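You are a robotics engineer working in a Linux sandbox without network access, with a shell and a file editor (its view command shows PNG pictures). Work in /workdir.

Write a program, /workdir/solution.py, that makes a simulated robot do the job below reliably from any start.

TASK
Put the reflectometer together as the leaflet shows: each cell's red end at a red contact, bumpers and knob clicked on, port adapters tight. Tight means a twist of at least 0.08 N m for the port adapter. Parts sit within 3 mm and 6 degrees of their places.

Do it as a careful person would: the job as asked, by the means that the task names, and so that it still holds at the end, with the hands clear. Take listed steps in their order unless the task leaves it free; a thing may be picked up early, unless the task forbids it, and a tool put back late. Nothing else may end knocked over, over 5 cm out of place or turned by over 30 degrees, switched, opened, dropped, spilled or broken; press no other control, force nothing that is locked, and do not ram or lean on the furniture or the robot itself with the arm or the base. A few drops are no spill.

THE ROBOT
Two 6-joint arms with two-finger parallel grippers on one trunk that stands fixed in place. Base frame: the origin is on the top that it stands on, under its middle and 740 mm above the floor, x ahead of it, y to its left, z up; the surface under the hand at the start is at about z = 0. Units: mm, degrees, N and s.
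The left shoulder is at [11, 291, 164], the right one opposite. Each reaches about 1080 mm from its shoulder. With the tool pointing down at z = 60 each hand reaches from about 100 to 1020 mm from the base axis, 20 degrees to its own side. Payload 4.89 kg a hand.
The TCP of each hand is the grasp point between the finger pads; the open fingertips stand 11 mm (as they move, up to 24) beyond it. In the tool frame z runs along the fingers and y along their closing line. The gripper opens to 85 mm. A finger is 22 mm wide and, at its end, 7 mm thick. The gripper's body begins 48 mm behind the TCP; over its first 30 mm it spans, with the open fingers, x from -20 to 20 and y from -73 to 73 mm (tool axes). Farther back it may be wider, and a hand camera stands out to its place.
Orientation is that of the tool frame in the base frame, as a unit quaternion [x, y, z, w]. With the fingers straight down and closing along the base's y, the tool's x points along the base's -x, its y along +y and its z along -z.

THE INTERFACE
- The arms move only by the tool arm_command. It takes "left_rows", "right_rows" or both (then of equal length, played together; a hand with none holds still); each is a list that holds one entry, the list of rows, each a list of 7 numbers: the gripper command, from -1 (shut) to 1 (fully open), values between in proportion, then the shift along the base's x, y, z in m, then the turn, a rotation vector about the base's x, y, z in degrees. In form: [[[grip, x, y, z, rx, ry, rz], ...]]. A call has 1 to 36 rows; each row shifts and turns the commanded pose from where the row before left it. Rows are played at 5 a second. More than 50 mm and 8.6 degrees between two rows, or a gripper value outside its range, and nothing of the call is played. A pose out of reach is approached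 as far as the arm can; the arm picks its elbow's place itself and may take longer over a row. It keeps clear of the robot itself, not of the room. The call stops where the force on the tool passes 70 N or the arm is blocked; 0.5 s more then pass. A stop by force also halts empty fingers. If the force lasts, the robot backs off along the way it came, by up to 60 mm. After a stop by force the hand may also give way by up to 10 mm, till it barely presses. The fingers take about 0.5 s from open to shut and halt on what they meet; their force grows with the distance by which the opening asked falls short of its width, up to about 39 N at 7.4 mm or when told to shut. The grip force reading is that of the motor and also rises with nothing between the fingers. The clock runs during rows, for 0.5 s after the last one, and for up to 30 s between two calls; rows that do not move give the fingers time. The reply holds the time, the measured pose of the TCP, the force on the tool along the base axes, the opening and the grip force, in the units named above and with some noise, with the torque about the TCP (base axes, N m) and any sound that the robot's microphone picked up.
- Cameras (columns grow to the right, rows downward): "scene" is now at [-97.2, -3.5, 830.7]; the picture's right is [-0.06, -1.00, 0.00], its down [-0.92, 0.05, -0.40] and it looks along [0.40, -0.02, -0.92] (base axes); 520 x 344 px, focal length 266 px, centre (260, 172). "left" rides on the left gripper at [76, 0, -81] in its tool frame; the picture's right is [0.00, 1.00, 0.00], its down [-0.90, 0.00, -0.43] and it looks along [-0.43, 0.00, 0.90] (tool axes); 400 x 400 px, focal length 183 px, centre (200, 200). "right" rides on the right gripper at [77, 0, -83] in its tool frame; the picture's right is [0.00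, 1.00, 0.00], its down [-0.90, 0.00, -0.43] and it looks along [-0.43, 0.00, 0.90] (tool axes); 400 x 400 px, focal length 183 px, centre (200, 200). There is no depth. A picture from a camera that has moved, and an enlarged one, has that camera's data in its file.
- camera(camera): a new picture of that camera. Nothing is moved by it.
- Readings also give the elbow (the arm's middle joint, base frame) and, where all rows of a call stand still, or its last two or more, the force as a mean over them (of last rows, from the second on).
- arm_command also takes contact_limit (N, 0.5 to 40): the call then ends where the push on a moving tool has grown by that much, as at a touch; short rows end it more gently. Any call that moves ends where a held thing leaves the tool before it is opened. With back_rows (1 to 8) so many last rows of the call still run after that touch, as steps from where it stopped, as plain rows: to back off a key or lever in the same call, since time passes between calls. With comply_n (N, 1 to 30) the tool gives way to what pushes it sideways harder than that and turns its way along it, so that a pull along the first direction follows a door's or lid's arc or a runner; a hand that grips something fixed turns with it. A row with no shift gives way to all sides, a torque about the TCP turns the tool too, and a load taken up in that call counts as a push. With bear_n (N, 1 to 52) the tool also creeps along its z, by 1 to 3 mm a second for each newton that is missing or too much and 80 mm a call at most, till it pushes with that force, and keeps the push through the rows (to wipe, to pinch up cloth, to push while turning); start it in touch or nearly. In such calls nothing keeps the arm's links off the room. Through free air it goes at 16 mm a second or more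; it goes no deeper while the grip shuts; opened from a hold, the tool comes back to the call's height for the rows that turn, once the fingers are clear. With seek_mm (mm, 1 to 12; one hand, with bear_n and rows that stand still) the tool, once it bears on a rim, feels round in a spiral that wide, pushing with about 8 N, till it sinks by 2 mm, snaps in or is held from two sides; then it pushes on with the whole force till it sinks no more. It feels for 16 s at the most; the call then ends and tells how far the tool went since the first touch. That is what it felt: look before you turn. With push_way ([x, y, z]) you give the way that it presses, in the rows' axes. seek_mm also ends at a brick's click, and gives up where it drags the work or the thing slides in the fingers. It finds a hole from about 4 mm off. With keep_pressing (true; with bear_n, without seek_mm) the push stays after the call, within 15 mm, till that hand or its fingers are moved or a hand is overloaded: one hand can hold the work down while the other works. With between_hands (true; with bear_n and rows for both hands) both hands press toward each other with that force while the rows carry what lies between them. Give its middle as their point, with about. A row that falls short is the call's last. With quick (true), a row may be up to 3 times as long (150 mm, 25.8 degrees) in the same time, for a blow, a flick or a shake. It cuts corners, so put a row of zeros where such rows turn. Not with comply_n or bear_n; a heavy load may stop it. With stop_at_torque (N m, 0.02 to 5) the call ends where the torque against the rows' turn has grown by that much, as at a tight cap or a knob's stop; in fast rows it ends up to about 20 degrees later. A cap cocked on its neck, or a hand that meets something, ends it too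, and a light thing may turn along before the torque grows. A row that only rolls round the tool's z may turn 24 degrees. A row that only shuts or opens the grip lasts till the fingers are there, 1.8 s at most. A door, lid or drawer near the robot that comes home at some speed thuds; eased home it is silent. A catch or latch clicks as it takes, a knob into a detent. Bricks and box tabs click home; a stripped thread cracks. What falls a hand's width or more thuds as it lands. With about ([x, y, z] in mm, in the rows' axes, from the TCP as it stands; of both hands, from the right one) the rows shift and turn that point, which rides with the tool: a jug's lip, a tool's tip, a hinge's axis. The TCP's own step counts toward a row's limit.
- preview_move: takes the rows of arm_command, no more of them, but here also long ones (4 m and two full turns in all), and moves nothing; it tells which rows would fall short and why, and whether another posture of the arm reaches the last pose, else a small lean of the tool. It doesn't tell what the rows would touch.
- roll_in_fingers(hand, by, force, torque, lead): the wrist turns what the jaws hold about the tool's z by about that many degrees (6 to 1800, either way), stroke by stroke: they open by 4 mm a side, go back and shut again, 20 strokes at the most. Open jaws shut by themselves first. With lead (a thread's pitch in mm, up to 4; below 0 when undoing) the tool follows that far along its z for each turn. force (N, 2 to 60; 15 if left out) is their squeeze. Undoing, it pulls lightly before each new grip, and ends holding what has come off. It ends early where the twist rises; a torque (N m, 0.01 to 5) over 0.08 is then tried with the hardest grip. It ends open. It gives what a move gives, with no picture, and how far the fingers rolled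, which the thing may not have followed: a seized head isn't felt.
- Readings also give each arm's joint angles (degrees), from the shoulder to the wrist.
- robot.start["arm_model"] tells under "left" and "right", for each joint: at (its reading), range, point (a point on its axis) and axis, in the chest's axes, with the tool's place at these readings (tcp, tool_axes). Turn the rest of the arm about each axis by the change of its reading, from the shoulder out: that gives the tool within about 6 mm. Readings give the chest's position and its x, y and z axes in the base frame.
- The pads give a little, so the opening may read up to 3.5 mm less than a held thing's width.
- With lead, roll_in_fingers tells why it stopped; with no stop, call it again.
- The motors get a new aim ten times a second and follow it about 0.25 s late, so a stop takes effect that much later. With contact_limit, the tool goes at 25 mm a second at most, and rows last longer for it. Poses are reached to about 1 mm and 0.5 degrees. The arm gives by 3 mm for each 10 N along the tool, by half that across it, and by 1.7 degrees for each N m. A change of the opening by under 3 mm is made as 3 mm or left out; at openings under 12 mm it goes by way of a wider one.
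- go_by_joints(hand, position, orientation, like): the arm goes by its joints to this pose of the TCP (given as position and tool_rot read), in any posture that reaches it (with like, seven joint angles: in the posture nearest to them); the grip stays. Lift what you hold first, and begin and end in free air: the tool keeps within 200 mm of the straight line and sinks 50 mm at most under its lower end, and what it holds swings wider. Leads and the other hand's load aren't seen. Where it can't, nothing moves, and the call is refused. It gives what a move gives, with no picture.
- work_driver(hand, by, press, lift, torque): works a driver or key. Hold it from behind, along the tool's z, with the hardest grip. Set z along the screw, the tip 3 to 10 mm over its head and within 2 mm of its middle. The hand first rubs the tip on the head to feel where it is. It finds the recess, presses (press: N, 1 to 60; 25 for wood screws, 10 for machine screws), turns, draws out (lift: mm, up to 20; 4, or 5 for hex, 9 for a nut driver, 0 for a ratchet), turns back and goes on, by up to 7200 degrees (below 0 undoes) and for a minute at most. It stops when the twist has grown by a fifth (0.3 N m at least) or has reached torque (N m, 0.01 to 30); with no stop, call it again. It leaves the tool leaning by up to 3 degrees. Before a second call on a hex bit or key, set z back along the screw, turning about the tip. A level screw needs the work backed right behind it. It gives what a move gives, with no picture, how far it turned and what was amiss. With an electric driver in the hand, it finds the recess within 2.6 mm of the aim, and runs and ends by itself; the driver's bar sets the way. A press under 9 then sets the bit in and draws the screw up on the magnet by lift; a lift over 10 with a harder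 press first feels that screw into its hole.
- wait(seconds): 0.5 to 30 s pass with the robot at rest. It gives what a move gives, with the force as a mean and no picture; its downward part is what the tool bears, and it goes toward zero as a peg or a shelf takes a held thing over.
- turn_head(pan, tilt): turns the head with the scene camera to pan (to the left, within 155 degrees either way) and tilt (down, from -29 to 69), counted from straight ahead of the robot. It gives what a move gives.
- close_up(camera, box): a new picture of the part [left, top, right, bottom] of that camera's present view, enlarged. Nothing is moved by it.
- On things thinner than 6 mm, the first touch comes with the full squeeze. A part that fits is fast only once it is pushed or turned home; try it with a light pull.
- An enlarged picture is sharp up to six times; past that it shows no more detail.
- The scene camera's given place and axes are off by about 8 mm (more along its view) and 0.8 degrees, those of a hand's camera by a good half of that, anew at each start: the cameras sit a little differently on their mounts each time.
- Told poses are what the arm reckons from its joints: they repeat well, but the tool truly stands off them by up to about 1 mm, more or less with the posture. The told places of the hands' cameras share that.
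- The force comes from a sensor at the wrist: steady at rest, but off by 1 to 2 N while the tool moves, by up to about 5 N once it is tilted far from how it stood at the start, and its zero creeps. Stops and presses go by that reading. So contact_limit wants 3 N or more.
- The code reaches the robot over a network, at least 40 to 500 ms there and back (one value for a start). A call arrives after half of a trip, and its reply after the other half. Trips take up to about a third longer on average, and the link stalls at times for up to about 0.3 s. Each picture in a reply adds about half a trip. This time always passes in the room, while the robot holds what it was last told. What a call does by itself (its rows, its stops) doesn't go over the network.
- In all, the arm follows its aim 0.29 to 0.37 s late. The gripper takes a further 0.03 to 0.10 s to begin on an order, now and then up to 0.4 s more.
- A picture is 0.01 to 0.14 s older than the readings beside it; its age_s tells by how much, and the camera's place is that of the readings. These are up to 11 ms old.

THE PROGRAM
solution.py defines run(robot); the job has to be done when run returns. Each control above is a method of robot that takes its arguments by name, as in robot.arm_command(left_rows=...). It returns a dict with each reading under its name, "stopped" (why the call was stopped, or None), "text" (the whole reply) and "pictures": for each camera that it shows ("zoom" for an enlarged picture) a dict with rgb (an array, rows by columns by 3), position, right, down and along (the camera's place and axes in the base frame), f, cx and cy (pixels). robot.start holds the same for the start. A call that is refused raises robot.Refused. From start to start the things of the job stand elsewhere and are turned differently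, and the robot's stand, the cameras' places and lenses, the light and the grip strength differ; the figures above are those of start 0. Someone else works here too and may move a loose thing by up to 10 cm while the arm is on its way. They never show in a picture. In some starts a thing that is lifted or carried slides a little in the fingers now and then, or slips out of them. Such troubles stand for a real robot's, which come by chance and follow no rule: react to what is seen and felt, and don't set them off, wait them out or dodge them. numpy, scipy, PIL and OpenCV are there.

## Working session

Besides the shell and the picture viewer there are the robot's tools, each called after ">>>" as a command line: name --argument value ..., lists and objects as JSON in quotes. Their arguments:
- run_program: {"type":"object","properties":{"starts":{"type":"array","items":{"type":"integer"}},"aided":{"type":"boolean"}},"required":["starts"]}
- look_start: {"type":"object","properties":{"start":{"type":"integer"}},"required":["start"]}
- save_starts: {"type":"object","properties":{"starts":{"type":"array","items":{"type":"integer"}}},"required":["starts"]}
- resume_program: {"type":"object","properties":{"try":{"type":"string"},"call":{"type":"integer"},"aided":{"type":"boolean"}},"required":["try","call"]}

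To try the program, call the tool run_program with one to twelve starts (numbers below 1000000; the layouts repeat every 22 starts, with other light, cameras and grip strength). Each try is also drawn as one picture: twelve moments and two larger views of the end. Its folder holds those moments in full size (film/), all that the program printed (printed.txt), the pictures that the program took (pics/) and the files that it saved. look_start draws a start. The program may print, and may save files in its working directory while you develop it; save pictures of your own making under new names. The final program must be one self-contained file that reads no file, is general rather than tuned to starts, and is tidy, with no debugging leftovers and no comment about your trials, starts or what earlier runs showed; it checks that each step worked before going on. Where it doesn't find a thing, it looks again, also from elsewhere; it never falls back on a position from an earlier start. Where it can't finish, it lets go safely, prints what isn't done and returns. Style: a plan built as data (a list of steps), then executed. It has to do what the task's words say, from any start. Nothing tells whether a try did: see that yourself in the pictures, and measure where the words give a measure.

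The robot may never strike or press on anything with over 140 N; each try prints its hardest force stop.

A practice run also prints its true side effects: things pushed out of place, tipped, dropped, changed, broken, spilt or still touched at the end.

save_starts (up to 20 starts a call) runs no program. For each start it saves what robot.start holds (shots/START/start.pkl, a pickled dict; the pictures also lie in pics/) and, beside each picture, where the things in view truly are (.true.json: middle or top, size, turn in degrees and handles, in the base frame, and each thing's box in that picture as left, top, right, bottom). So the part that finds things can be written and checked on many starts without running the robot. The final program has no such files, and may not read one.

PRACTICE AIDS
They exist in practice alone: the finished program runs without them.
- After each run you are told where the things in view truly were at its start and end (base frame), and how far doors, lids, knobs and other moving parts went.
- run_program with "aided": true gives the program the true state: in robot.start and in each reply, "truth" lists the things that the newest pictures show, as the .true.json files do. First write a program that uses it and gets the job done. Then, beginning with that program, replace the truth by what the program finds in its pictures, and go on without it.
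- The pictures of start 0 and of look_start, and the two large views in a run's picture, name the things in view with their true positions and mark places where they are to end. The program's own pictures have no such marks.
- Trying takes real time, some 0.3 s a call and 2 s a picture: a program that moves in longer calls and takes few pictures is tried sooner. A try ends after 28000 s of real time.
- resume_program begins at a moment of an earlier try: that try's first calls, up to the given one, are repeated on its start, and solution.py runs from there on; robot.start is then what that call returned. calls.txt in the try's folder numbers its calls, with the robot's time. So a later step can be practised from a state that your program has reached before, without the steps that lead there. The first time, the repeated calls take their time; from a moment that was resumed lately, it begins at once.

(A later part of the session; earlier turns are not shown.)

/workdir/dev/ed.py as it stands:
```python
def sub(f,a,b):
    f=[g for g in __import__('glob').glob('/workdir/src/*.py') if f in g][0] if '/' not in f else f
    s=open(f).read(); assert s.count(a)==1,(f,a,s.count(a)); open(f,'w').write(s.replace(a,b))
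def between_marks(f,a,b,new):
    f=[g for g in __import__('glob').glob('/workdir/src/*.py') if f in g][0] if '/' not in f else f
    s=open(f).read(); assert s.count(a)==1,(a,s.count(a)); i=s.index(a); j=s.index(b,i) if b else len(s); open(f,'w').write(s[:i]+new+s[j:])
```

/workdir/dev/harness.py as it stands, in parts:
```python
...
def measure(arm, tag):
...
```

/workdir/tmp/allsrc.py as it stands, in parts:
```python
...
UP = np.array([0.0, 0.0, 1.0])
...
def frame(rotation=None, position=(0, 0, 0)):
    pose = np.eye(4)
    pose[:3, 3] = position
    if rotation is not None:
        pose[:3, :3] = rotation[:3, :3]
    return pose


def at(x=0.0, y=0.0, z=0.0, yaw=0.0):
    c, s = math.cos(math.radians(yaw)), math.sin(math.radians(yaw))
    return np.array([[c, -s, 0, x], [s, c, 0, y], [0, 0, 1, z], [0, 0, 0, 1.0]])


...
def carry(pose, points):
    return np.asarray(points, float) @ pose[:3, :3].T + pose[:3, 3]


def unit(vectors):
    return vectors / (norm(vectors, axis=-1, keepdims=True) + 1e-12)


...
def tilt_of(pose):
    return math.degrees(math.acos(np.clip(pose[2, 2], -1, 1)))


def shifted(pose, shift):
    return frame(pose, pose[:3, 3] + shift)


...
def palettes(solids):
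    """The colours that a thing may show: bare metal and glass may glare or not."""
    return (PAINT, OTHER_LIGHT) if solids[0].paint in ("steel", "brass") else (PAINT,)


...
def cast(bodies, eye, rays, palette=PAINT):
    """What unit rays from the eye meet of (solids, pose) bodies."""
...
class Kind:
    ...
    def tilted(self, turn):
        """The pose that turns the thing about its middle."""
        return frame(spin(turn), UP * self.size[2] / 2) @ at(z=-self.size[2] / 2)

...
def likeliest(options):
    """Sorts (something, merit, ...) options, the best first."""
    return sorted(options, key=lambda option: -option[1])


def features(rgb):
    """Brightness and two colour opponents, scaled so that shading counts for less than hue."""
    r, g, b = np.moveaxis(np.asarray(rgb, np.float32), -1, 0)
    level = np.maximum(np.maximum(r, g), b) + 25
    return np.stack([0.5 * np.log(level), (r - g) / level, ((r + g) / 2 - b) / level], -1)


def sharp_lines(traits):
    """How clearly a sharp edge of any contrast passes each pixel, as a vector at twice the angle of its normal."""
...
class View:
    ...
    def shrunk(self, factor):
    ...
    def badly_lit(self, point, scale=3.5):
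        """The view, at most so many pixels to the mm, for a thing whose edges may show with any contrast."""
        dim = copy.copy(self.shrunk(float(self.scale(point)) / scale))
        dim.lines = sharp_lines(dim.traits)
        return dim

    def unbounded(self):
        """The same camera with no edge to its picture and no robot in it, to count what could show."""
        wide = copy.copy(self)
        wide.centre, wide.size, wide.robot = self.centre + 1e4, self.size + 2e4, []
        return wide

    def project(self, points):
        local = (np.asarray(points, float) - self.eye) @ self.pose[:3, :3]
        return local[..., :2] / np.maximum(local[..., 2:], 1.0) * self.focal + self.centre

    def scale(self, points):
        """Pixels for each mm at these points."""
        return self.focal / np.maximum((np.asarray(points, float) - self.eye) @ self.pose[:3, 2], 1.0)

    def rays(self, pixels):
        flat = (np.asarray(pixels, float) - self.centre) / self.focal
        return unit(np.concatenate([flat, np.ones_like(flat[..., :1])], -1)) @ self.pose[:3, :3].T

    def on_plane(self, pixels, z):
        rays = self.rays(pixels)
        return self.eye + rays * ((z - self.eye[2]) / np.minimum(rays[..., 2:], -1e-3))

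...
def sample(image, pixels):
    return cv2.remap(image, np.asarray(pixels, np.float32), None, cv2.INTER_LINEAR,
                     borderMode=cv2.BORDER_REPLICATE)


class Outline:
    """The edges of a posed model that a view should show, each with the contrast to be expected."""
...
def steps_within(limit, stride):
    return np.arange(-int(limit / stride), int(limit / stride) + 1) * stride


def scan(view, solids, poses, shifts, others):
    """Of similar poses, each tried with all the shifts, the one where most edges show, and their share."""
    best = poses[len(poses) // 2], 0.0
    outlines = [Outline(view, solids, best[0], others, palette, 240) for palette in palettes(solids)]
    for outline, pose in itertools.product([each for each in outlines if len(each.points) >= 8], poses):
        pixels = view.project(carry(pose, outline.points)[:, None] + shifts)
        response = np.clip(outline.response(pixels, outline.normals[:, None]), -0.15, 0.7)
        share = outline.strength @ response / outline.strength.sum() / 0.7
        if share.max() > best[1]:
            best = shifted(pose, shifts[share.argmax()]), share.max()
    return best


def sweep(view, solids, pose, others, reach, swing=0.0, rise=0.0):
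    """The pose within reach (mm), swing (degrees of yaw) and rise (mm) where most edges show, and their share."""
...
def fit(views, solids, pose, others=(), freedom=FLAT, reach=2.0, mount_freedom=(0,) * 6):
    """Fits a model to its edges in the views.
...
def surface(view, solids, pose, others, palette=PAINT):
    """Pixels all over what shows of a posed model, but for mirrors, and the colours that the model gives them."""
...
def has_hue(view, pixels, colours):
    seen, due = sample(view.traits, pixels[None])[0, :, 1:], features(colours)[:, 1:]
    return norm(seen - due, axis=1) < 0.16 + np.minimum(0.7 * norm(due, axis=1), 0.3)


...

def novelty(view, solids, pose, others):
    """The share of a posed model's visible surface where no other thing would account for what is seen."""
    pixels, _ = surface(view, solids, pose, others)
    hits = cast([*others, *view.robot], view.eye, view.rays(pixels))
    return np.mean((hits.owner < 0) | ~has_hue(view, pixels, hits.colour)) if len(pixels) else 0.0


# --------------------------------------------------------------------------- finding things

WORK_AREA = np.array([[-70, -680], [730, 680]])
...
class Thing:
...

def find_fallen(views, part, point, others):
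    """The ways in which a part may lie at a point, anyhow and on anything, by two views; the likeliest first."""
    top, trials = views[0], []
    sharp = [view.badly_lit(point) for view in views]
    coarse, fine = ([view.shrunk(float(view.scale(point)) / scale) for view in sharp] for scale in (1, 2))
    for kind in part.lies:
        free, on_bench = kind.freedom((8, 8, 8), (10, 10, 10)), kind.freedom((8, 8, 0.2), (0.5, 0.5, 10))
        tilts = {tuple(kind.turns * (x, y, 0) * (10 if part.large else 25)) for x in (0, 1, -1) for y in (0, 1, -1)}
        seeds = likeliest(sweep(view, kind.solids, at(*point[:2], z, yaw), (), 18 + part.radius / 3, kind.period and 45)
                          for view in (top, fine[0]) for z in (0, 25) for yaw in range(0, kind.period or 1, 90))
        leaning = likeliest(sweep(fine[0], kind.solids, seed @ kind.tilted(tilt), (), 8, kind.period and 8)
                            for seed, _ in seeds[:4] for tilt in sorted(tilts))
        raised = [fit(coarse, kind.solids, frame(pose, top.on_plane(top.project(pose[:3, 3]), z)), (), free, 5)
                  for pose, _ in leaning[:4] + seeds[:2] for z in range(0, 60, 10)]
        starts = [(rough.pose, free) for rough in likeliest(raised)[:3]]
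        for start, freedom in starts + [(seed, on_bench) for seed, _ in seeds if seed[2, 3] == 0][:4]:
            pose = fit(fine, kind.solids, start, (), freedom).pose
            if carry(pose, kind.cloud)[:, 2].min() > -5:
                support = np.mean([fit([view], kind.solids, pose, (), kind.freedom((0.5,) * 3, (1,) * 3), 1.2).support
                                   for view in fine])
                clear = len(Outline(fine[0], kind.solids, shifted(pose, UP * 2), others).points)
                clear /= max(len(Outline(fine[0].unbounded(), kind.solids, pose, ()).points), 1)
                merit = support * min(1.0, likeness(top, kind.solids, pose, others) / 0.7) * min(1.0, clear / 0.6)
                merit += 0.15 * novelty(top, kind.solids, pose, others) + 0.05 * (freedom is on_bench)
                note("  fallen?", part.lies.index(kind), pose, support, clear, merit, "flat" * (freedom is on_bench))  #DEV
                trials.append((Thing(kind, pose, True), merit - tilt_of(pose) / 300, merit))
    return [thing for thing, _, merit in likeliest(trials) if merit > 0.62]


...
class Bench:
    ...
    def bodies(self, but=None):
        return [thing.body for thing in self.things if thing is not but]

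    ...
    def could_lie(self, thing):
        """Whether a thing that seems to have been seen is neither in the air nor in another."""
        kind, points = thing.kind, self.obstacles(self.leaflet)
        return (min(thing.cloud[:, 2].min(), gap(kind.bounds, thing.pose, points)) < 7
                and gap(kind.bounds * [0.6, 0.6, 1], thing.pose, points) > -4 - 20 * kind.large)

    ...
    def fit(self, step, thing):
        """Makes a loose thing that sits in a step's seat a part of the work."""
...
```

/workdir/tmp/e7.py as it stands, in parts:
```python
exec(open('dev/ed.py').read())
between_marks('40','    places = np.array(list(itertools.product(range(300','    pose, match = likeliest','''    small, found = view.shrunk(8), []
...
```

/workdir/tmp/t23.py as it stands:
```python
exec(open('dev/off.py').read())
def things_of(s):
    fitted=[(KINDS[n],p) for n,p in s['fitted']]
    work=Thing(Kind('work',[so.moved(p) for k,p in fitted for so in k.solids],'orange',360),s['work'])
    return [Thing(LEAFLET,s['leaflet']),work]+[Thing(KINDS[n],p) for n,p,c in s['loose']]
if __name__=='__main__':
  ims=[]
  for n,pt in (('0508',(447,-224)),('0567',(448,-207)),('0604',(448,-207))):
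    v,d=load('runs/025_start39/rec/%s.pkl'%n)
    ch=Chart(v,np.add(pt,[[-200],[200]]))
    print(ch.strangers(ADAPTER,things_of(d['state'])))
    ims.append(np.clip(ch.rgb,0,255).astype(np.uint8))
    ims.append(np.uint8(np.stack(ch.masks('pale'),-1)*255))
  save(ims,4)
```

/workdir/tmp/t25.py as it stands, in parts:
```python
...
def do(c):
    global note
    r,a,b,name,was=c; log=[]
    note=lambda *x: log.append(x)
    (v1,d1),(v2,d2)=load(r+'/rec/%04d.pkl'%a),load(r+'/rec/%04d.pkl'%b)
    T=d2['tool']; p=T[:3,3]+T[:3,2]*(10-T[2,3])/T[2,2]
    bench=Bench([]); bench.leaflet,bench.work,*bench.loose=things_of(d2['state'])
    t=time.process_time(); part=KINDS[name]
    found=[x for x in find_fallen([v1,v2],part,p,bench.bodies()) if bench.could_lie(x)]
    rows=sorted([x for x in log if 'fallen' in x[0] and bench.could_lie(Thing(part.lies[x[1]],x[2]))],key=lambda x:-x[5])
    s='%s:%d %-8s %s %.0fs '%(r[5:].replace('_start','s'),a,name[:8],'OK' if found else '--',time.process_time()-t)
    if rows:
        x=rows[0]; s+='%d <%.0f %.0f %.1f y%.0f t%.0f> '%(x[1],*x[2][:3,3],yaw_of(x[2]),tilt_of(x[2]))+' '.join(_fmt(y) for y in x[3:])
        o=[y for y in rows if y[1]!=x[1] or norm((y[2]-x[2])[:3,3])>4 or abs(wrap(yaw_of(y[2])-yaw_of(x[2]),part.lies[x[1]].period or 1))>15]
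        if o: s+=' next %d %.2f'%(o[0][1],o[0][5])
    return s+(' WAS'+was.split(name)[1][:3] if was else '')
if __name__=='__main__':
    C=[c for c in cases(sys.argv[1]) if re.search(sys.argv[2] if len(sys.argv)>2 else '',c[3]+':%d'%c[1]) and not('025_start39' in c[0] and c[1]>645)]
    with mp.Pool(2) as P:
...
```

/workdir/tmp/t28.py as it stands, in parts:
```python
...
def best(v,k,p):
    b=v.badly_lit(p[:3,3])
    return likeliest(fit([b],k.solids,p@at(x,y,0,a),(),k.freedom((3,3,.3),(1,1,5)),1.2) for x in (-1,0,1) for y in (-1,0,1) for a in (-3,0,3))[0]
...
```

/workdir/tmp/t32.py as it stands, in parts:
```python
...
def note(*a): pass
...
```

View /workdir/tmp/m.png

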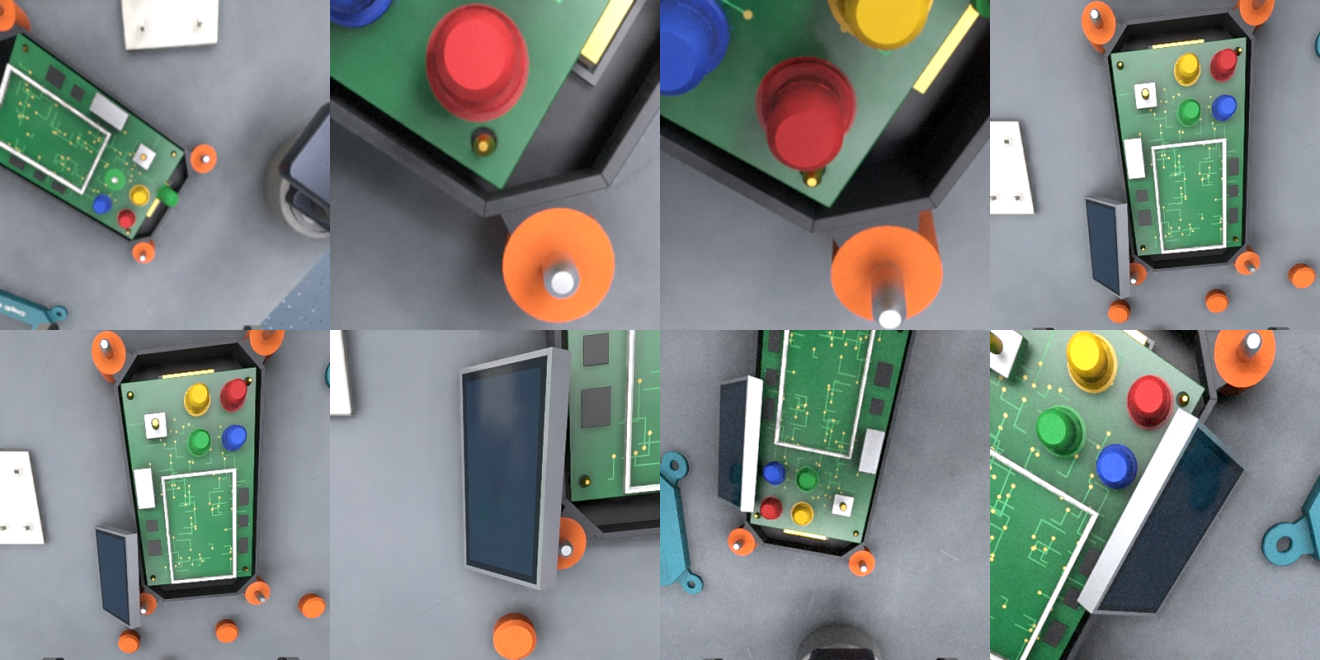

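```bash
cd /workdir && cat > tmp/e.py <<'E'
exec(open('dev/ed.py').read())
sub('30','''    def unbounded(self):''','''    def muted(self, bodies):
        """A badly lit view in which the edges that known bodies account for count for less."""
        grid = np.stack(np.meshgrid(*map(np.arange, self.size)), -1)
        hits = cast([*bodies, *self.robot], self.eye, self.rays(grid.reshape(-1, 2)))
        drawn = np.c_[features(hits.colour), hits.normal, np.minimum(hits.depth, 400) / 50].reshape(*grid.shape[:2], -1)
        known = cv2.GaussianBlur(sharp_lines(np.float32(drawn)), (0, 0), 1.5)
        muted = copy.copy(self)
        muted.lines = self.lines * (1 - np.clip(2 * np.sum(known * unit(self.lines), 2, keepdims=True), 0, 0.7))
        return muted

    def unbounded(self):''')
sub('30','''    outlines = [Outline(view, solids, best[0], others, palette, 240) for palette in palettes(solids)]
''','''    choice = palettes(solids) if view.well_lit else palettes(solids)[-1:]
    outlines = [Outline(view, solids, best[0], others, palette, 240) for palette in choice]
''')
between_marks('30','def novelty(',None,'''def novelty(view, solids, pose, others):
    """The share of a posed model's visible surface where no other thing would account for what is seen."""
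    pixels, _ = surface(view, solids, pose, others)
    if not len(pixels):
        return 0.0
    hits = cast([*others, *view.robot], view.eye, view.rays(pixels))
    brighter = (sample(view.traits, pixels[None])[0] - features(hits.colour))[:, 0]
    return np.mean((hits.owner < 0) | ~has_hue(view, pixels, hits.colour) | (abs(brighter) > 0.22))
''')
between_marks('40','def find_fallen(',None,'''def rough_poses(views, kind, point):
    """Poses near a point in which a thing, flat or leaning, matches two views roughly, each with its freedom."""
    part, top, coarse = kind.part, views[0], [view.shrunk(2) for view in views]
    free, on_bench = kind.freedom((8, 8, 8), (10, 10, 10)), kind.freedom((8, 8, 0.2), (0.5, 0.5, 10))
    limit, stride = (32, 15) if part.large else (45, 20) if part.lies[1:] else (64, 15)
    tilts = {tuple(kind.turns * (*tilt, 0)) for tilt in itertools.product(steps_within(limit, stride), repeat=2)
             if norm(tilt) <= limit}
    seeds, turn = [], min(kind.period, part.period or 360)
    for tilt, z in itertools.product(sorted(tilts), (0, 28)):
        pose = at(*point[:2], z - carry(kind.tilted(tilt), kind.cloud)[:, 2].min()) @ kind.tilted(tilt)
        seeds += [sweep(top, kind.solids, frame(at(yaw=yaw) @ pose, pose[:3, 3]), (), 18 + part.radius / 2, turn and 45)
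                  for yaw in range(0, turn or 1, 90)]
    seeds = [seed for seed, _ in likeliest(seeds)]
    raised = likeliest(fit(coarse, kind.solids, frame(seed, top.on_plane(top.project(seed[:3, 3]), z)), (), free, 5)
                       for seed in seeds[:10] for z in range(0, 60, 10))
    flat = [(seed, on_bench) for seed in seeds if seed[2, 3] < 1 and tilt_of(seed) < 1]
    return [(rough.pose, free) for rough in raised[:5]] + flat[:4]


def find_fallen(views, part, point, others):
    """The ways in which a part may lie at a point, anyhow and on anything, each with how well two views bear it out."""
    top, fine, trials = views[0], [view.badly_lit(point) for view in views], []
    fine = [view.shrunk(float(view.scale(point)) / 2) for view in fine]
    muted = [view.muted(others) for view in fine]
    for kind in part.lies:
        for start, freedom in rough_poses(muted, kind, point):
            pose = fit(fine, kind.solids, start, (), freedom).pose
            if carry(pose, kind.cloud)[:, 2].min() > -5:
                support = np.mean([fit([view], kind.solids, pose, (), kind.freedom((0.5,) * 3, (1,) * 3), 1.2).support
                                   for view in fine])
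                clear = len(Outline(fine[0], kind.solids, shifted(pose, UP * 2), others).points)
                clear /= max(len(Outline(fine[0].unbounded(), kind.solids, pose, ()).points), 1)
                alike, new = (measure(top, kind.solids, pose, others) for measure in (likeness, novelty))
                merit = support * np.minimum([alike / 0.7, clear / 0.6, 0.5 + new], 1).prod()
                merit += 0.15 * new + 0.05 * (freedom[2] < 1)
                note("  fallen?", part.lies.index(kind), pose, support, clear, merit, new, "flat" * (freedom[2] < 1))  #DEV
                trials.append((Thing(kind, pose, True), merit - tilt_of(pose) / 400))
    return likeliest(trials)
''')
s=open('tmp/t25.py').read()
s=s.replace("found=[x for x in find_fallen([v1,v2],part,p,bench.bodies()) if bench.could_lie(x)]","found=[x for x,m in find_fallen([v1,v2],part,p,bench.bodies()) if bench.could_lie(x) and m>.6]").replace("key=lambda x:-x[5])","key=lambda x:-x[5]+tilt_of(x[2])/400)")
s=s.replace("c[3]+':%d'%c[1]","c[0].split('start')[1]+':'+c[3]+':%d'%c[1]+('W' if c[4] else '')")
open('tmp/t25.py','w').write(s)
E
python3 tmp/e.py; time timeout 570 python3 tmp/t25.py 029 '^2:laser|^9:laser.*(284|301)|^15:disp.*(590|607)|^19:disp.*(364|371)|^20:cell:105'
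```

```text
029s15:607 display  OK 24s 0 <321 -57 21.0 y-0 t51> 0.85 1.00 1.00 0.99  next 0 0.50
029s19:371 display  OK 22s 0 <221 80 21.7 y-11 t54> 0.77 1.00 0.91 0.95  next 0 0.30
029s2:132 laser mo -- 24s 0 <259 59 21.8 y10 t20> 0.59 1.00 0.20 0.08  next 3 0.22
029s2:137 laser mo -- 23s 0 <270 -12 0.0 y10 t0> 0.93 0.79 0.53 0.02 flat next 2 0.52 WAS 2 
029s20:105 cell     OK 7s 0 <214 30 10.1 y89 t14> 0.83 1.00 0.97 0.95  next 0 0.48 WAS 0 
029s9:284 laser mo OK 20s 2 <308 -26 23.5 y94 t47> 0.79 1.00 0.93 0.96  next 0 0.92 WAS 0 
029s9:301 laser mo -- 20s 0 <214 -95 -0.0 y94 t0> 0.61 0.78 0.38 0.04 flat next 2 0.38 WAS 2 
real	1m14.100s
user	2m20.529s
sys	0m1.038s
```

```bash
cd /workdir && wc -l src/* && cat build.py && cat src/58_scout*
```

```text
    15 src/00_head.py
   225 src/10_geometry.py
   160 src/20_parts.py
   292 src/30_vision.py
   263 src/40_survey.py
   267 src/50_arm.py
   340 src/55_planner.py
   209 src/58_scout.py
   284 src/60_job.py
  2055 total
"""build.py final | dev [resume_state.pkl] [stop] [patchfile]"""
import sys,glob,re
mode=sys.argv[1]
parts=[open(f).read().rstrip('\n')+'\n' for f in sorted(glob.glob('src/*.py'))]
s=parts[0]+'\n'+'\n\n'.join(parts[1:])
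if mode=='final':
    s=''.join(l for l in s.splitlines(True) if '#DEV' not in l)
else:
    a=dict(x.split('=') for x in sys.argv[2:])
    s+='\nRESUME=%r\nSTOP=%r\n'%(a.get('resume') and '/workdir/'+a['resume'],int(a.get('stop',0)))+open('dev/harness.py').read()
    if 'patch' in a: s+=open(a['patch']).read()
open('solution.py','w').write(s)
compile(s,'solution.py','exec')
# --------------------------------------------------------------------------- looking

class Scout:
    """Keeps the bench's list of things true, with the cameras of the head and of the hands."""

    def __init__(self, rig, bench, planner):
        self.rig, self.bench, self.planner, self.phantoms = rig, bench, planner, []

    def is_phantom(self, thing):
        """Whether a closer look has twice failed to show such a thing at that place."""
        return thing.count_in([other for other in self.phantoms if other.kind is thing.kind]) > 1

    def doubt(self, thing):
        """Strikes a thing from the list, so that it is looked for anew."""
        self.bench.loose.remove(thing)
        self.phantoms.append(thing)
        raise Lost(f"the {thing.kind.name} does not lie as it seemed to", thing.pose[:3, 3])

    def list_loose(self, chart):
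        """Lists what a chart shows of the things that are missing, and stands those on a holder on its floor."""
        bench = self.bench
        for kind in LOOSE:
            if bench.missing(kind) > 0:
                found = [thing for thing in find_loose(chart, kind, bench.things) if not self.is_phantom(thing)]
                bench.loose += found[:bench.missing(kind)]
        for thing, holder in itertools.product(bench.loose, repeat=2):
            if holder.kind in (TRAY, STAND) and thing.kind.radius < 40:
                floor = holder.kind.solids[0].points.max(0)
                if np.all(abs((inv(holder.pose) @ thing.pose)[:2, 3]) < floor[:2]):
                    sight = chart.view.eye - thing.pose[:3, 3]
                    thing.pose = shifted(thing.pose, sight * (floor[2] - thing.pose[2, 3]) / sight[2])

    def survey(self):
        """Finds everything anew with the head's camera, the arms out of its way."""
        rig, bench = self.rig, self.bench
        for arm in sorted(rig.arms, key=lambda each: each.aim[2, 3]):
            self.planner.park(arm)
        rig.call("turn_head", pan=0, tilt=64)
        view = rig.overview()
        kind = bench.work.kind if bench.work else BACK
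        leaflet, shell = find_leaflet(view), find_shell(Chart(view, WORK_AREA), kind, bench.work)
        note("survey", leaflet, shell)  #DEV
        if leaflet is None or shell is None:
            raise Setback("the leaflet and the back shell were not both found")
        bench.leaflet, bench.work = Thing(LEAFLET, leaflet), Thing(kind, at(*shell[:2, 3], 0, yaw_of(shell)))
        if not all(arm.calibrated for arm in rig.arms):
            for arm in reversed(rig.arms):
                self.calibrate(arm)
            rig.mount = inv(view.told) @ bench.work.pose @ inv(shell) @ view.pose
            view.set_mount(rig.mount)
            leaflet = find_leaflet(view)
            if leaflet is not None:
                bench.leaflet.pose = leaflet
        earlier, bench.loose = bench.loose, []
        self.list_loose(Chart(view, bench.leaflet.pose[:2, 3] + BEFORE_LEAFLET))
        for thing in earlier:
            if bench.missing(thing.kind.part) > 0 and not thing.count_in(bench.loose):
                bench.loose.append(thing)
        note("missing", [(k.name, bench.missing(k)) for k in LOOSE if bench.missing(k)])  #DEV

    def calibrate(self, arm):
        """Finds how a hand's camera sits on its mount, by looking at the back shell from three sides."""
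        work, views, poses = self.bench.work, [], []
        arm.mount = np.eye(4)
        heading = arm.posture(shifted(DOWN, work.pose[:3, 3]))[0]
        for roll, height in ((-105, 130), (0, 180), (105, 130)):
            tool = at(*work.pose[:2, 3], height, heading + roll * arm.side) @ at(x=30) @ DOWN
            self.planner.travel(arm, max((shifted(tool, [x, 0, 0]) for x in (0, 25, 50, 75)),
                                         key=lambda each: min(self.planner.room(arm, each), 35)))
            views.append(arm.look(work.cloud, 20))
            pose, _ = sweep(views[-1], work.kind.solids, poses[-1] if poses else work.pose, (), 40, 3, 18)
            pose, merit = confirm(views[-1], work.kind, pose, (), True)
            note("calibration view", pose, merit)  #DEV
            if merit < 0.4:
                raise Setback(f"the {arm.name} camera did not find the back shell")
            poses.append(pose)
        system = np.vstack([np.c_[-view.pose[:3, :3], np.eye(3)[:, :2]] for view in views])
        *shift, x, y = np.linalg.lstsq(system, np.concatenate([pose[:3, 3] for pose in poses]), rcond=None)[0]
        for view in views:
            view.set_mount(at(*shift))
        pose = at(x, y, 0, yaw_of(poses[1]))
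        for reach in (3.0, 1.5):
            pose, support, _, mount = fit(views, work.kind.solids, pose, reach=reach, mount_freedom=(5, 5, 5, 1, 1, 1))
        note("calibrated", arm.name, pose, support, mount[:3, 3], spin_of(mount))  #DEV
        if support < 0.6:
            raise Setback(f"the {arm.name} camera's views of the back shell disagree")
        work.pose, arm.mount, arm.calibrated = pose, mount, True

    def look_round(self, point, part):
        """Looks down on the bench round a point with a hand's camera, and closely at what might be the part."""
        tools = [at(point[0] + back, point[1], 210, yaw) @ at(x=30) @ DOWN for yaw in range(0, 360, 30)
                 for back in ([-60] if point[0] > 400 else [0, 90] if point[0] < 250 else [0])]
        arm, tool = self.planner.easiest(tools, 85, self.bench.obstacles(above=100))
        arm.set_opening(85)
        self.planner.travel(arm, tool)
        view = arm.look([(point[0] + x, point[1] + y, 0) for x, y in corners_of(130, 130)])
        chart, things = Chart(view, np.add(point[:2], [[-200], [200]])), self.bench.things
        spots = [thing.pose[:3, 3] for thing in find_loose(chart, part, things)] + chart.strangers(part, things)
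        spots = [spot for index, spot in enumerate(spots) if self.bench.is_under(spot)
                 and all(norm((spot - other)[:2]) > 14 for other in spots[:index])]
        note("spots", *spots)  #DEV
        for spot in spots[:4]:
            if self.bench.missing(part):
                with contextlib.suppress(Setback):
                    self.examine(spot, part)

    def examine(self, point, part):
        """Looks at a point from two sides for a part that may lie there anyhow, and lists it."""
        bench, planner, views = self.bench, self.planner, []
        tools = [at(*point[:2], 10, yaw) @ frame(spin([0, lean, 0])) @ at(z=bench.ceiling + 20 + part.radius) @ DOWN
                 for yaw in range(0, 360, 20) for lean in (0, 30)]
        arm, tool = planner.easiest(tools, 85, bench.obstacles(above=60))
        arm.set_opening(85)
        for pose in (planner.lookout(arm, tool, Thing(part, at(*point))), tool):
            planner.travel(arm, pose)
            views.append(arm.look([point], part.radius + 28))
        for thing in find_fallen(views, part, point, bench.bodies()):
            thing.kind = right_way_up(views[0], thing)
            if bench.could_lie(thing) and not self.is_phantom(thing):
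                note("examined", part.name, part.lies.index(thing.kind), thing.pose); [show(v.badly_lit(point), thing.kind.solids, thing.pose) for v in views]  #DEV
                thing.level(views[0].eye)
                bench.loose.append(thing)
                return

    def search(self, part, point=None):
        """Looks for one more of a kind of part: round a point, with the head, then all over with the hands."""
        middle, missing = self.bench.leaflet.pose[1, 3], self.bench.missing(part)
        spots = [self.bench.work.pose[:3, 3]] + [(x, middle + y * way) for x, way in ((150, 1), (410, -1))
                                                 for y in range(-390, 391, 260)]
        looks = [functools.partial(self.look_round, point, part)] * (point is not None) + [self.survey]
        for look in looks + [functools.partial(self.look_round, spot, part) for spot in spots]:
            with contextlib.suppress(Setback):
                look()
            if self.bench.missing(part) < missing:
                return
        self.phantoms = []
        raise Setback(f"no {part.name} was found")

    def sight(self, arm, thing):
        """Measures a loose thing with a hand's camera, and gives the view."""
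        kind, others = thing.kind, self.bench.bodies(thing)
        view = arm.look(thing.cloud, 16)
        view = view.badly_lit(thing.pose[:3, 3]) if thing.askew else view
        pose, _ = sweep(view, kind.solids, thing.pose, others, 14, kind.period and 5, 12 * kind.large)
        pose, merit = confirm(view, kind, pose, others, kind.large or kind is CELL)
        note("sighted", kind.name, pose, merit, "off", (pose - thing.pose)[:3, 3]); show(view, kind.solids, pose, others)  #DEV
        if merit < (0.3 if thing.askew else 0.4) or right_way_up(view, Thing(kind, pose)) is not kind:
            self.doubt(thing)
        thing.pose, thing.seen_close = pose, True
        return view

    def sight_again(self, arm, thing, first):
        """Checks from a second side that a thing still lies where a first view showed it, and finds its height."""
        kind, others = thing.kind, self.bench.bodies(thing)
        view = arm.look(thing.cloud, 8)
        view = view if first.well_lit else view.badly_lit(thing.pose[:3, 3])
        tilt = 4 if kind in (CELL, BOARD, FRONT) or thing.askew else 0
        freedom = kind.freedom((3, 3, 4), (tilt, tilt, 3))
        pose = likeliest(fit([first, view], kind.solids, thing.pose, others, freedom, reach) for reach in (4, 1.5))[0][0]
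        support = fit([view], kind.solids, pose, others, kind.freedom((1, 1, 0), (0, 0, 1))).support
        note("again", kind.name, pose, support, "off", (pose - thing.pose)[:3, 3]); show(view, kind.solids, pose, others)  #DEV
        if support < 0.3:
            raise Setback(f"the {kind.name} has moved")
        thing.pose = pose
        thing.level(first.eye)

    def find_work(self, arm):
        """Measures where the work stands; if it has been moved, finds it again."""
        work = self.bench.work
        view, others = arm.look(work.cloud, 5), self.bench.bodies(work) + ([arm.load.body] if arm.held else [])
        starts = [sweep(view, work.kind.solids, work.pose, others, *limits)[0] for limits in ((6, 2), (24, 5))]
        result = likeliest(fit([view], work.kind.solids, at(*pose[:2, 3], 0, yaw_of(pose)), others,
                               (5, 5, 0.3, 0.1, 0.1, 3)) for pose in starts)[0]
        note("work", result.pose, result.support, result.edges); show(view, work.kind.solids, result.pose, others)  #DEV
        if result.support < 0.32:
            self.planner.failures.append((arm, arm.aim))
            self.survey()
            raise Setback("the work was not where it had been")
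        work.pose = at(*result.pose[:3, 3], yaw_of(result.pose))

    def find_hold(self, arm):
        """Measures how the part sits in the fingers."""
        pads = at(z=tip_reach(arm.width) - 6)
        solids, others = [solid.moved(inv(pads) @ arm.hold) for solid in arm.held.solids], self.bench.bodies()
        pose, twist = arm.pose @ pads, float(arm.held.period > 0)
        view = arm.look(arm.load.cloud, 10).badly_lit(pose[:3, 3])
        best = fit([view], solids, pose, others, (0.8, 1, 0.4, 0.5 * twist, 2 * twist, twist))
        note("in hand", arm.held.name, best.support, best.edges, (inv(pose) @ best.pose)[:3, 3], spin_of(inv(pose) @ best.pose)); show(view, solids, best.pose, others)  #DEV
        if best.support < 0.6:
            slid = find_slid(view, solids, pose, others, twist)
            note("slid?", slid.support, slid.edges, (inv(pose) @ slid.pose)[:3, 3], spin_of(inv(pose) @ slid.pose)); show(view, solids, slid.pose, others)  #DEV
            best = slid if slid.support > max(1.47 * best.support, 0.5) else best
        if best.support > 0.35:
            arm.hold = inv(arm.pose) @ best.pose @ inv(pads) @ arm.hold

    def check_seat(self, arm, step, thing):
        """Makes sure that a thing which should lie in a step's seat is seen to do so."""
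        self.find_work(arm)
        kind, others = thing.kind, self.bench.bodies(thing)
        seat = min(self.bench.seats_of(step), key=lambda each: norm(spin_of(each @ inv(thing.pose)))) @ at(z=step.rest)
        view, freedom = arm.look(thing.cloud, 8), kind.freedom((2, 2, 0.2), (0.6, 0.6, 3))
        pose, support, _, _ = likeliest(fit([each], kind.solids, seat, others, freedom, 2.5)
                                        for each in (view, view.badly_lit(seat[:3, 3])))[0]
        aside, _, angle = self.bench.misfit(step, pose)
        note("inspect", kind.name, inv(seat) @ pose, support, "likeness", likeness(view, kind.solids, pose, others)); show(view, kind.solids, pose, others)  #DEV
        if support < 0.45 or likeness(view, kind.solids, pose, others) < 0.5 or aside > 2.6 or angle > 3:
            self.bench.loose.remove(thing)
            raise Lost(f"the {kind.name} does not seem to lie in its seat", seat[:3, 3])
        thing.pose = pose
```

```bash
cd /workdir && cat src/60_job*
```

```text
# --------------------------------------------------------------------------- the job

ATTEMPTS = 14
# The arm ignores very small steps, so exact poses are always approached along these offsets.
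RUN_UP = [(4, -4, 8), (2, -2, 8), (0, 0, 6), (0, 0, 3), (0, 0, 1.5), (0, 0, 0), (0, 0, 0)]
TIGHT = 0.14


class Job:
    """Carries out the steps of the plan."""

    def __init__(self, robot):
        self.rig = Rig(robot)
        self.bench = Bench(self.rig.arms)
        self.planner = Planner(self.rig, self.bench)
        self.scout = Scout(self.rig, self.bench, self.planner)

    # ---- taking a part and letting it go

    def take(self, thing, step, detour):
        """Looks at a thing from close by and picks it up; gives the pick that was used."""
        planner, view, looked_from = self.planner, None, None
        thing.tries += 1
        for _ in range(12):
            picks = planner.picks(thing, step, detour)
            if not picks:
                break
            pick = picks[0]
            arm, tool = pick.arm, thing.pose @ pick.grasp
            note("pick", thing.kind.name, thing.pose, arm.name, pick.grip, "lie", thing.kind.part.lies.index(thing.kind), pick.direct, pick.cost, arm.posture(tool), "room", planner.room(arm, tool))  #DEV
            arm.set_opening(pick.grip.width + 9)
            lookout = [planner.lookout(arm, tool, thing)] * (looked_from is not arm)
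            if not planner.allows(arm, *lookout, planner.backed_off(tool), tool):
                continue
            if lookout:
                planner.travel(arm, *lookout)
                view, looked_from = self.scout.sight(arm, thing), arm
                continue
            planner.failures.append((arm, tool))
            planner.travel(arm, planner.backed_off(tool))
            self.scout.sight_again(arm, thing, view)
            self.close_on(thing, pick)
            planner.failures.pop()
            return pick
        if thing.tries > 2:
            self.scout.doubt(thing)
        raise Setback(f"no hand can get at the {thing.kind.name}")

    def close_on(self, thing, pick):
        arm, tool = pick.arm, thing.pose @ pick.grasp
        if not (arm.creep(tool @ at(z=-28), 5, 5) and arm.creep(tool, 3, 4)):
            raise Setback(f"the fingers met something on their way down to the {thing.kind.name}")
        opening = arm.jaws(0)
        if not -4.5 < opening - pick.grip.width < 2:
            arm.jaws(max(opening, pick.grip.width) + 9)
            raise Setback(f"the fingers shut to {opening} mm on the {thing.kind.name}")
        self.bench.loose.remove(thing)
        short = (inv(arm.pose) @ tool)[:3, 3] * [1, 0, 1]
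        arm.held, arm.hold, arm.width = pick.kind, at(*short) @ pick.hold, pick.grip.width

    def let_go(self, arm, spare=4.5):
        """Opens the fingers and lifts the hand; gives the thing that was left behind."""
        thing, arm.held = arm.load, None
        self.bench.loose.append(thing)
        arm.jaws(max(arm.width + spare, arm.reading("opening")))
        for pose in self.planner.way_out(arm):
            arm.go(pose, pace=25)
        return thing

    def bring(self, arm, options):
        """The first of (cost, place) options that the robot agrees the arm can bring its load to."""
        for _, place in options[:10]:
            tool = place @ inv(arm.hold)
            if self.planner.allows(arm, self.planner.hover(tool, arm.held, arm.hold), tool):
                return place
        raise Setback(f"the {arm.name} hand cannot bring the {arm.held.name} there")

    def hover_over(self, arm, place):
        self.planner.travel(arm, self.planner.hover(place @ inv(arm.hold), arm.held, arm.hold))

    def set_down(self, arm, step):
        """Puts what an arm holds on a free place, from where it can be taken better."""
        place = self.bring(arm, self.planner.clearing(arm, step))
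        note("set down at", place)  #DEV
        self.hover_over(arm, place)
        self.scout.find_hold(arm)
        self.hover_over(arm, place)
        tool = place @ inv(arm.hold)
        if arm.creep(shifted(tool, UP * 5), 5, 5):
            arm.creep(shifted(tool, -UP * 3), 1.2, 3)
        if (arm.pose - tool)[2, 3] > 9:
            self.planner.failures.append((arm, tool))
            raise Setback(f"something is in the way where the {arm.held.name} was to be set down")
        self.let_go(arm, 8)

    # ---- putting a part in its seat

    def settle(self, arm, goal):
        """Brings the tool from above to a pose in free air as exactly as it goes; tells whether it got there."""
        trim = np.zeros(3)
        if not arm.creep(shifted(goal, RUN_UP[0]), 5, 5):
            return False
        for _ in range(3):
            if not arm.play([shifted(goal, trim + offset) for offset in RUN_UP], contact_limit=5):
                return False
            miss = (goal - arm.pose)[:3, 3] * [1, 1, 0]
            note("trim", miss, spin_of(goal @ inv(arm.pose)))  #DEV
            if norm(miss) < 0.35:
                break
            trim += 0.8 * miss
        return True

    def line_up(self, arm, step, turn):
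        """Holds the part over its seat and measures both; gives the tool's pose with the part seated."""
        def seat():
            return self.bench.seat_of(step) @ turn

        self.hover_over(arm, self.planner.beside(arm, seat()) if arm.held is FRONT else seat())
        self.scout.find_work(arm)
        self.hover_over(arm, seat())
        self.scout.find_hold(arm)
        self.hover_over(arm, seat())
        return seat() @ inv(arm.hold)

    def lower(self, arm, step, goal, may_seek):
        """Lowers the held part until it rests, feeling round on a rim if it may; tells whether it is deep enough."""
        def proud():
            return (arm.pose - goal)[2, 3] - step.rest

        allowed = min((step.depth - step.rest) / 2, 2.4)
        if (self.settle(arm, shifted(goal, UP * (step.depth + 2.5)))
                and arm.creep(shifted(arm.aim, -UP * (step.depth + 8)), 1.2, 4)):
            note("proud", -9.9)  #DEV
            return False
        note("proud", proud(), (arm.pose - goal)[:2, 3])  #DEV
        if may_seek and allowed < proud() < step.depth + 5:
            sank = "sank" in (arm.bear(7, 2, seek_mm=5)["stopped"] or "")
            allowed += 2 * (sank and not step.kind.period)
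            note("sought", proud(), sank, (arm.pose - goal)[:2, 3])  #DEV
        return proud() < allowed

    def insert(self, arm, step):
        """Puts the held part into its seat; tells whether it came to rest there, level and deep enough."""
        kind, bench = arm.held, self.bench
        options = self.planner.deliveries(arm, arm.load, arm.hold, arm.width, bench.seats_of(step))
        turn = inv(bench.seat_of(step)) @ self.bring(arm, options)
        for trial in range(3):
            goal = self.line_up(arm, step, turn)
            if self.lower(arm, step, goal, trial > 0 or not kind.period):
                if kind.period:
                    self.scout.find_hold(arm)
                note("misfit", np.array(bench.misfit(step, arm.load.pose)))  #DEV
                if bench.misfit(step, arm.load.pose)[2] < (2.5 if kind.period and kind is not CELL else 5):
                    return True
        self.planner.failures.append((arm, goal))
        return False

    # ---- making a part fast

    def feel(self, step, thing):
        """Touches the top of a part in its seat with the shut fingertips; gives the arm and the seated tool's pose."""
        top = self.bench.seat_of(step) @ at(z=thing.kind.size[2] + tip_reach(0))
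        arm, tool = self.planner.easiest([top @ at(yaw=yaw) @ DOWN for yaw in range(0, 360, 15)], 0,
                                         self.bench.near(thing.pose, thing.kind, thing))
        self.planner.travel(arm, self.planner.backed_off(tool))
        arm.jaws(0)
        if arm.creep(shifted(tool, UP * 6), 4, 4):
            arm.creep(shifted(tool, -UP * 4), 1.2, 4)
        note("felt", (arm.pose - tool)[:3, 3])  #DEV
        return arm, tool

    def click(self, step, thing):
        """Presses a part home."""
        arm, home = self.feel(step, thing)
        for force in (30, 42):
            if not -2.5 < (arm.pose - home)[2, 3] < step.rest + 2.5:
                break
            heard = arm.bear(force, 6).get("heard")
            arm.play([shifted(home, UP * 5)] * 2)
            arm.creep(shifted(home, -UP * 4), 1.2, 4)
            note("pressed", heard, (arm.pose - home)[:3, 3])  #DEV
            if (arm.pose - home)[2, 3] < (2.0 if heard else 1.2 if force > 30 else -np.inf):
                return
        raise Setback(f"the {thing.kind.name} has not clicked on")

    def screw(self, step, thing):
        """Turns a part that sits on its thread until it is tight."""
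        grip, seat = thing.kind.grips[0], self.bench.seat_of(step)
        tools = [shifted(seat, [*(thing.pose - seat)[:2, 3], step.rest]) @ grasp_pose(thing.kind, grip, yaw)
                 for yaw in range(0, 360, 15)]
        arm, tool = self.planner.easiest(tools, grip.width + 9, self.bench.near(thing.pose, thing.kind, thing))
        arm.set_opening(grip.width + 9)
        self.planner.travel(arm, self.planner.backed_off(tool))
        if not (self.settle(arm, shifted(tool, UP * 18)) and arm.creep(shifted(arm.aim, -UP * 18), 3, 4)):
            raise Setback(f"the fingers met something on their way down to the {thing.kind.name}")
        for _ in range(3):
            reply = arm.yielding("roll_in_fingers", hand=arm.name, by=1080, force=20, torque=TIGHT, lead=1)
            note("rolled", reply["text"][:300].replace("\n", " | "))  #DEV
            if "rose to the torque" in reply["text"]:
                arm, home = self.feel(step, thing)
                if abs((arm.pose - home)[2, 3]) < 1.8:
                    return
                break
        raise Setback(f"the {thing.kind.name} has not come tight")

    # ---- a whole step

    def choose(self, step, last_known):
        """The loose part to use for a step; one that has got lost is looked for first."""
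        def candidates():
            return [thing for thing in bench.loose if thing.kind.part is step.kind]

        bench = self.bench
        if last_known is not None or not candidates():
            self.scout.search(step.kind, last_known)
        return min(candidates(), key=lambda thing: (not bench.is_at_seat(step, thing), thing.tries // 3,
                                                    not thing.seen_close, norm((thing.pose - bench.work.pose)[:2, 3])))

    def attempt(self, step, last_known, detour, regrip):
        """Takes a step on from wherever its part is; tells whether the step is done."""
        if not all(arm.calibrated for arm in self.rig.arms):
            self.scout.survey()
        arm = next((arm for arm in self.rig.arms if arm.held), None)
        if arm is None:
            thing = self.choose(step, last_known)
            if thing.seen_close and self.bench.is_at_seat(step, thing):
                return self.finish(step, thing)
            pick = self.take(thing, step, detour)
            arm, regrip = pick.arm, not pick.direct
        if regrip or arm.held is not step.kind or not self.insert(arm, step):
            self.set_down(arm, step)
            return False
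        if step.finish == "screw":
            arm.yielding("roll_in_fingers", hand=arm.name, by=300, force=20, lead=1)
        thing = self.let_go(arm)
        self.scout.check_seat(arm, step, thing)
        return self.finish(step, thing)

    def finish(self, step, thing):
        """Makes a part that lies in its seat fast. A large one may have hidden things where it lay."""
        if step.finish:
            getattr(self, step.finish)(step, thing)
        self.bench.fit(step, thing)
        if thing.kind.large:
            with contextlib.suppress(Setback):
                self.scout.survey()
        return True

    def perform(self, step):
        """Tries a step until it is done, and tells whether it is."""
        last_known, troubles = None, 0
        self.planner.forget_failures()
        for count in range(ATTEMPTS):
            try:
                if self.attempt(step, last_known, 14 + 10 * count, troubles > 1):
                    return True
                last_known, troubles = None, 0
            except Setback as setback:
                print(f"Trying again: {setback}.")
                note("SETBACK", setback)  #DEV
                last_known = setback.point if isinstance(setback, Lost) else None
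                troubles = troubles + 1 if any(arm.held for arm in self.rig.arms) else 0
        return False

    def stand_clear(self, step):
        """Sets down whatever is still held and takes both hands away."""
        for arm in self.rig.arms:
            for _ in range(3):
                with contextlib.suppress(Setback):
                    if arm.held:
                        self.set_down(arm, step)
                    self.planner.park(arm)


def run(robot):
    robot = Spy(robot)  #DEV
    job, steps = Job(robot), list(PLAN)
    steps = steps[restore(job):]  #DEV
    while steps and job.perform(steps[0]):
        steps.pop(0)
        checkpoint(job, steps)  #DEV
    job.stand_clear((steps or PLAN)[0])
    last_look(job)  #DEV
    print("Not fitted: " + ", ".join(step.kind.name for step in steps) if steps else "The reflectometer is together.")
```

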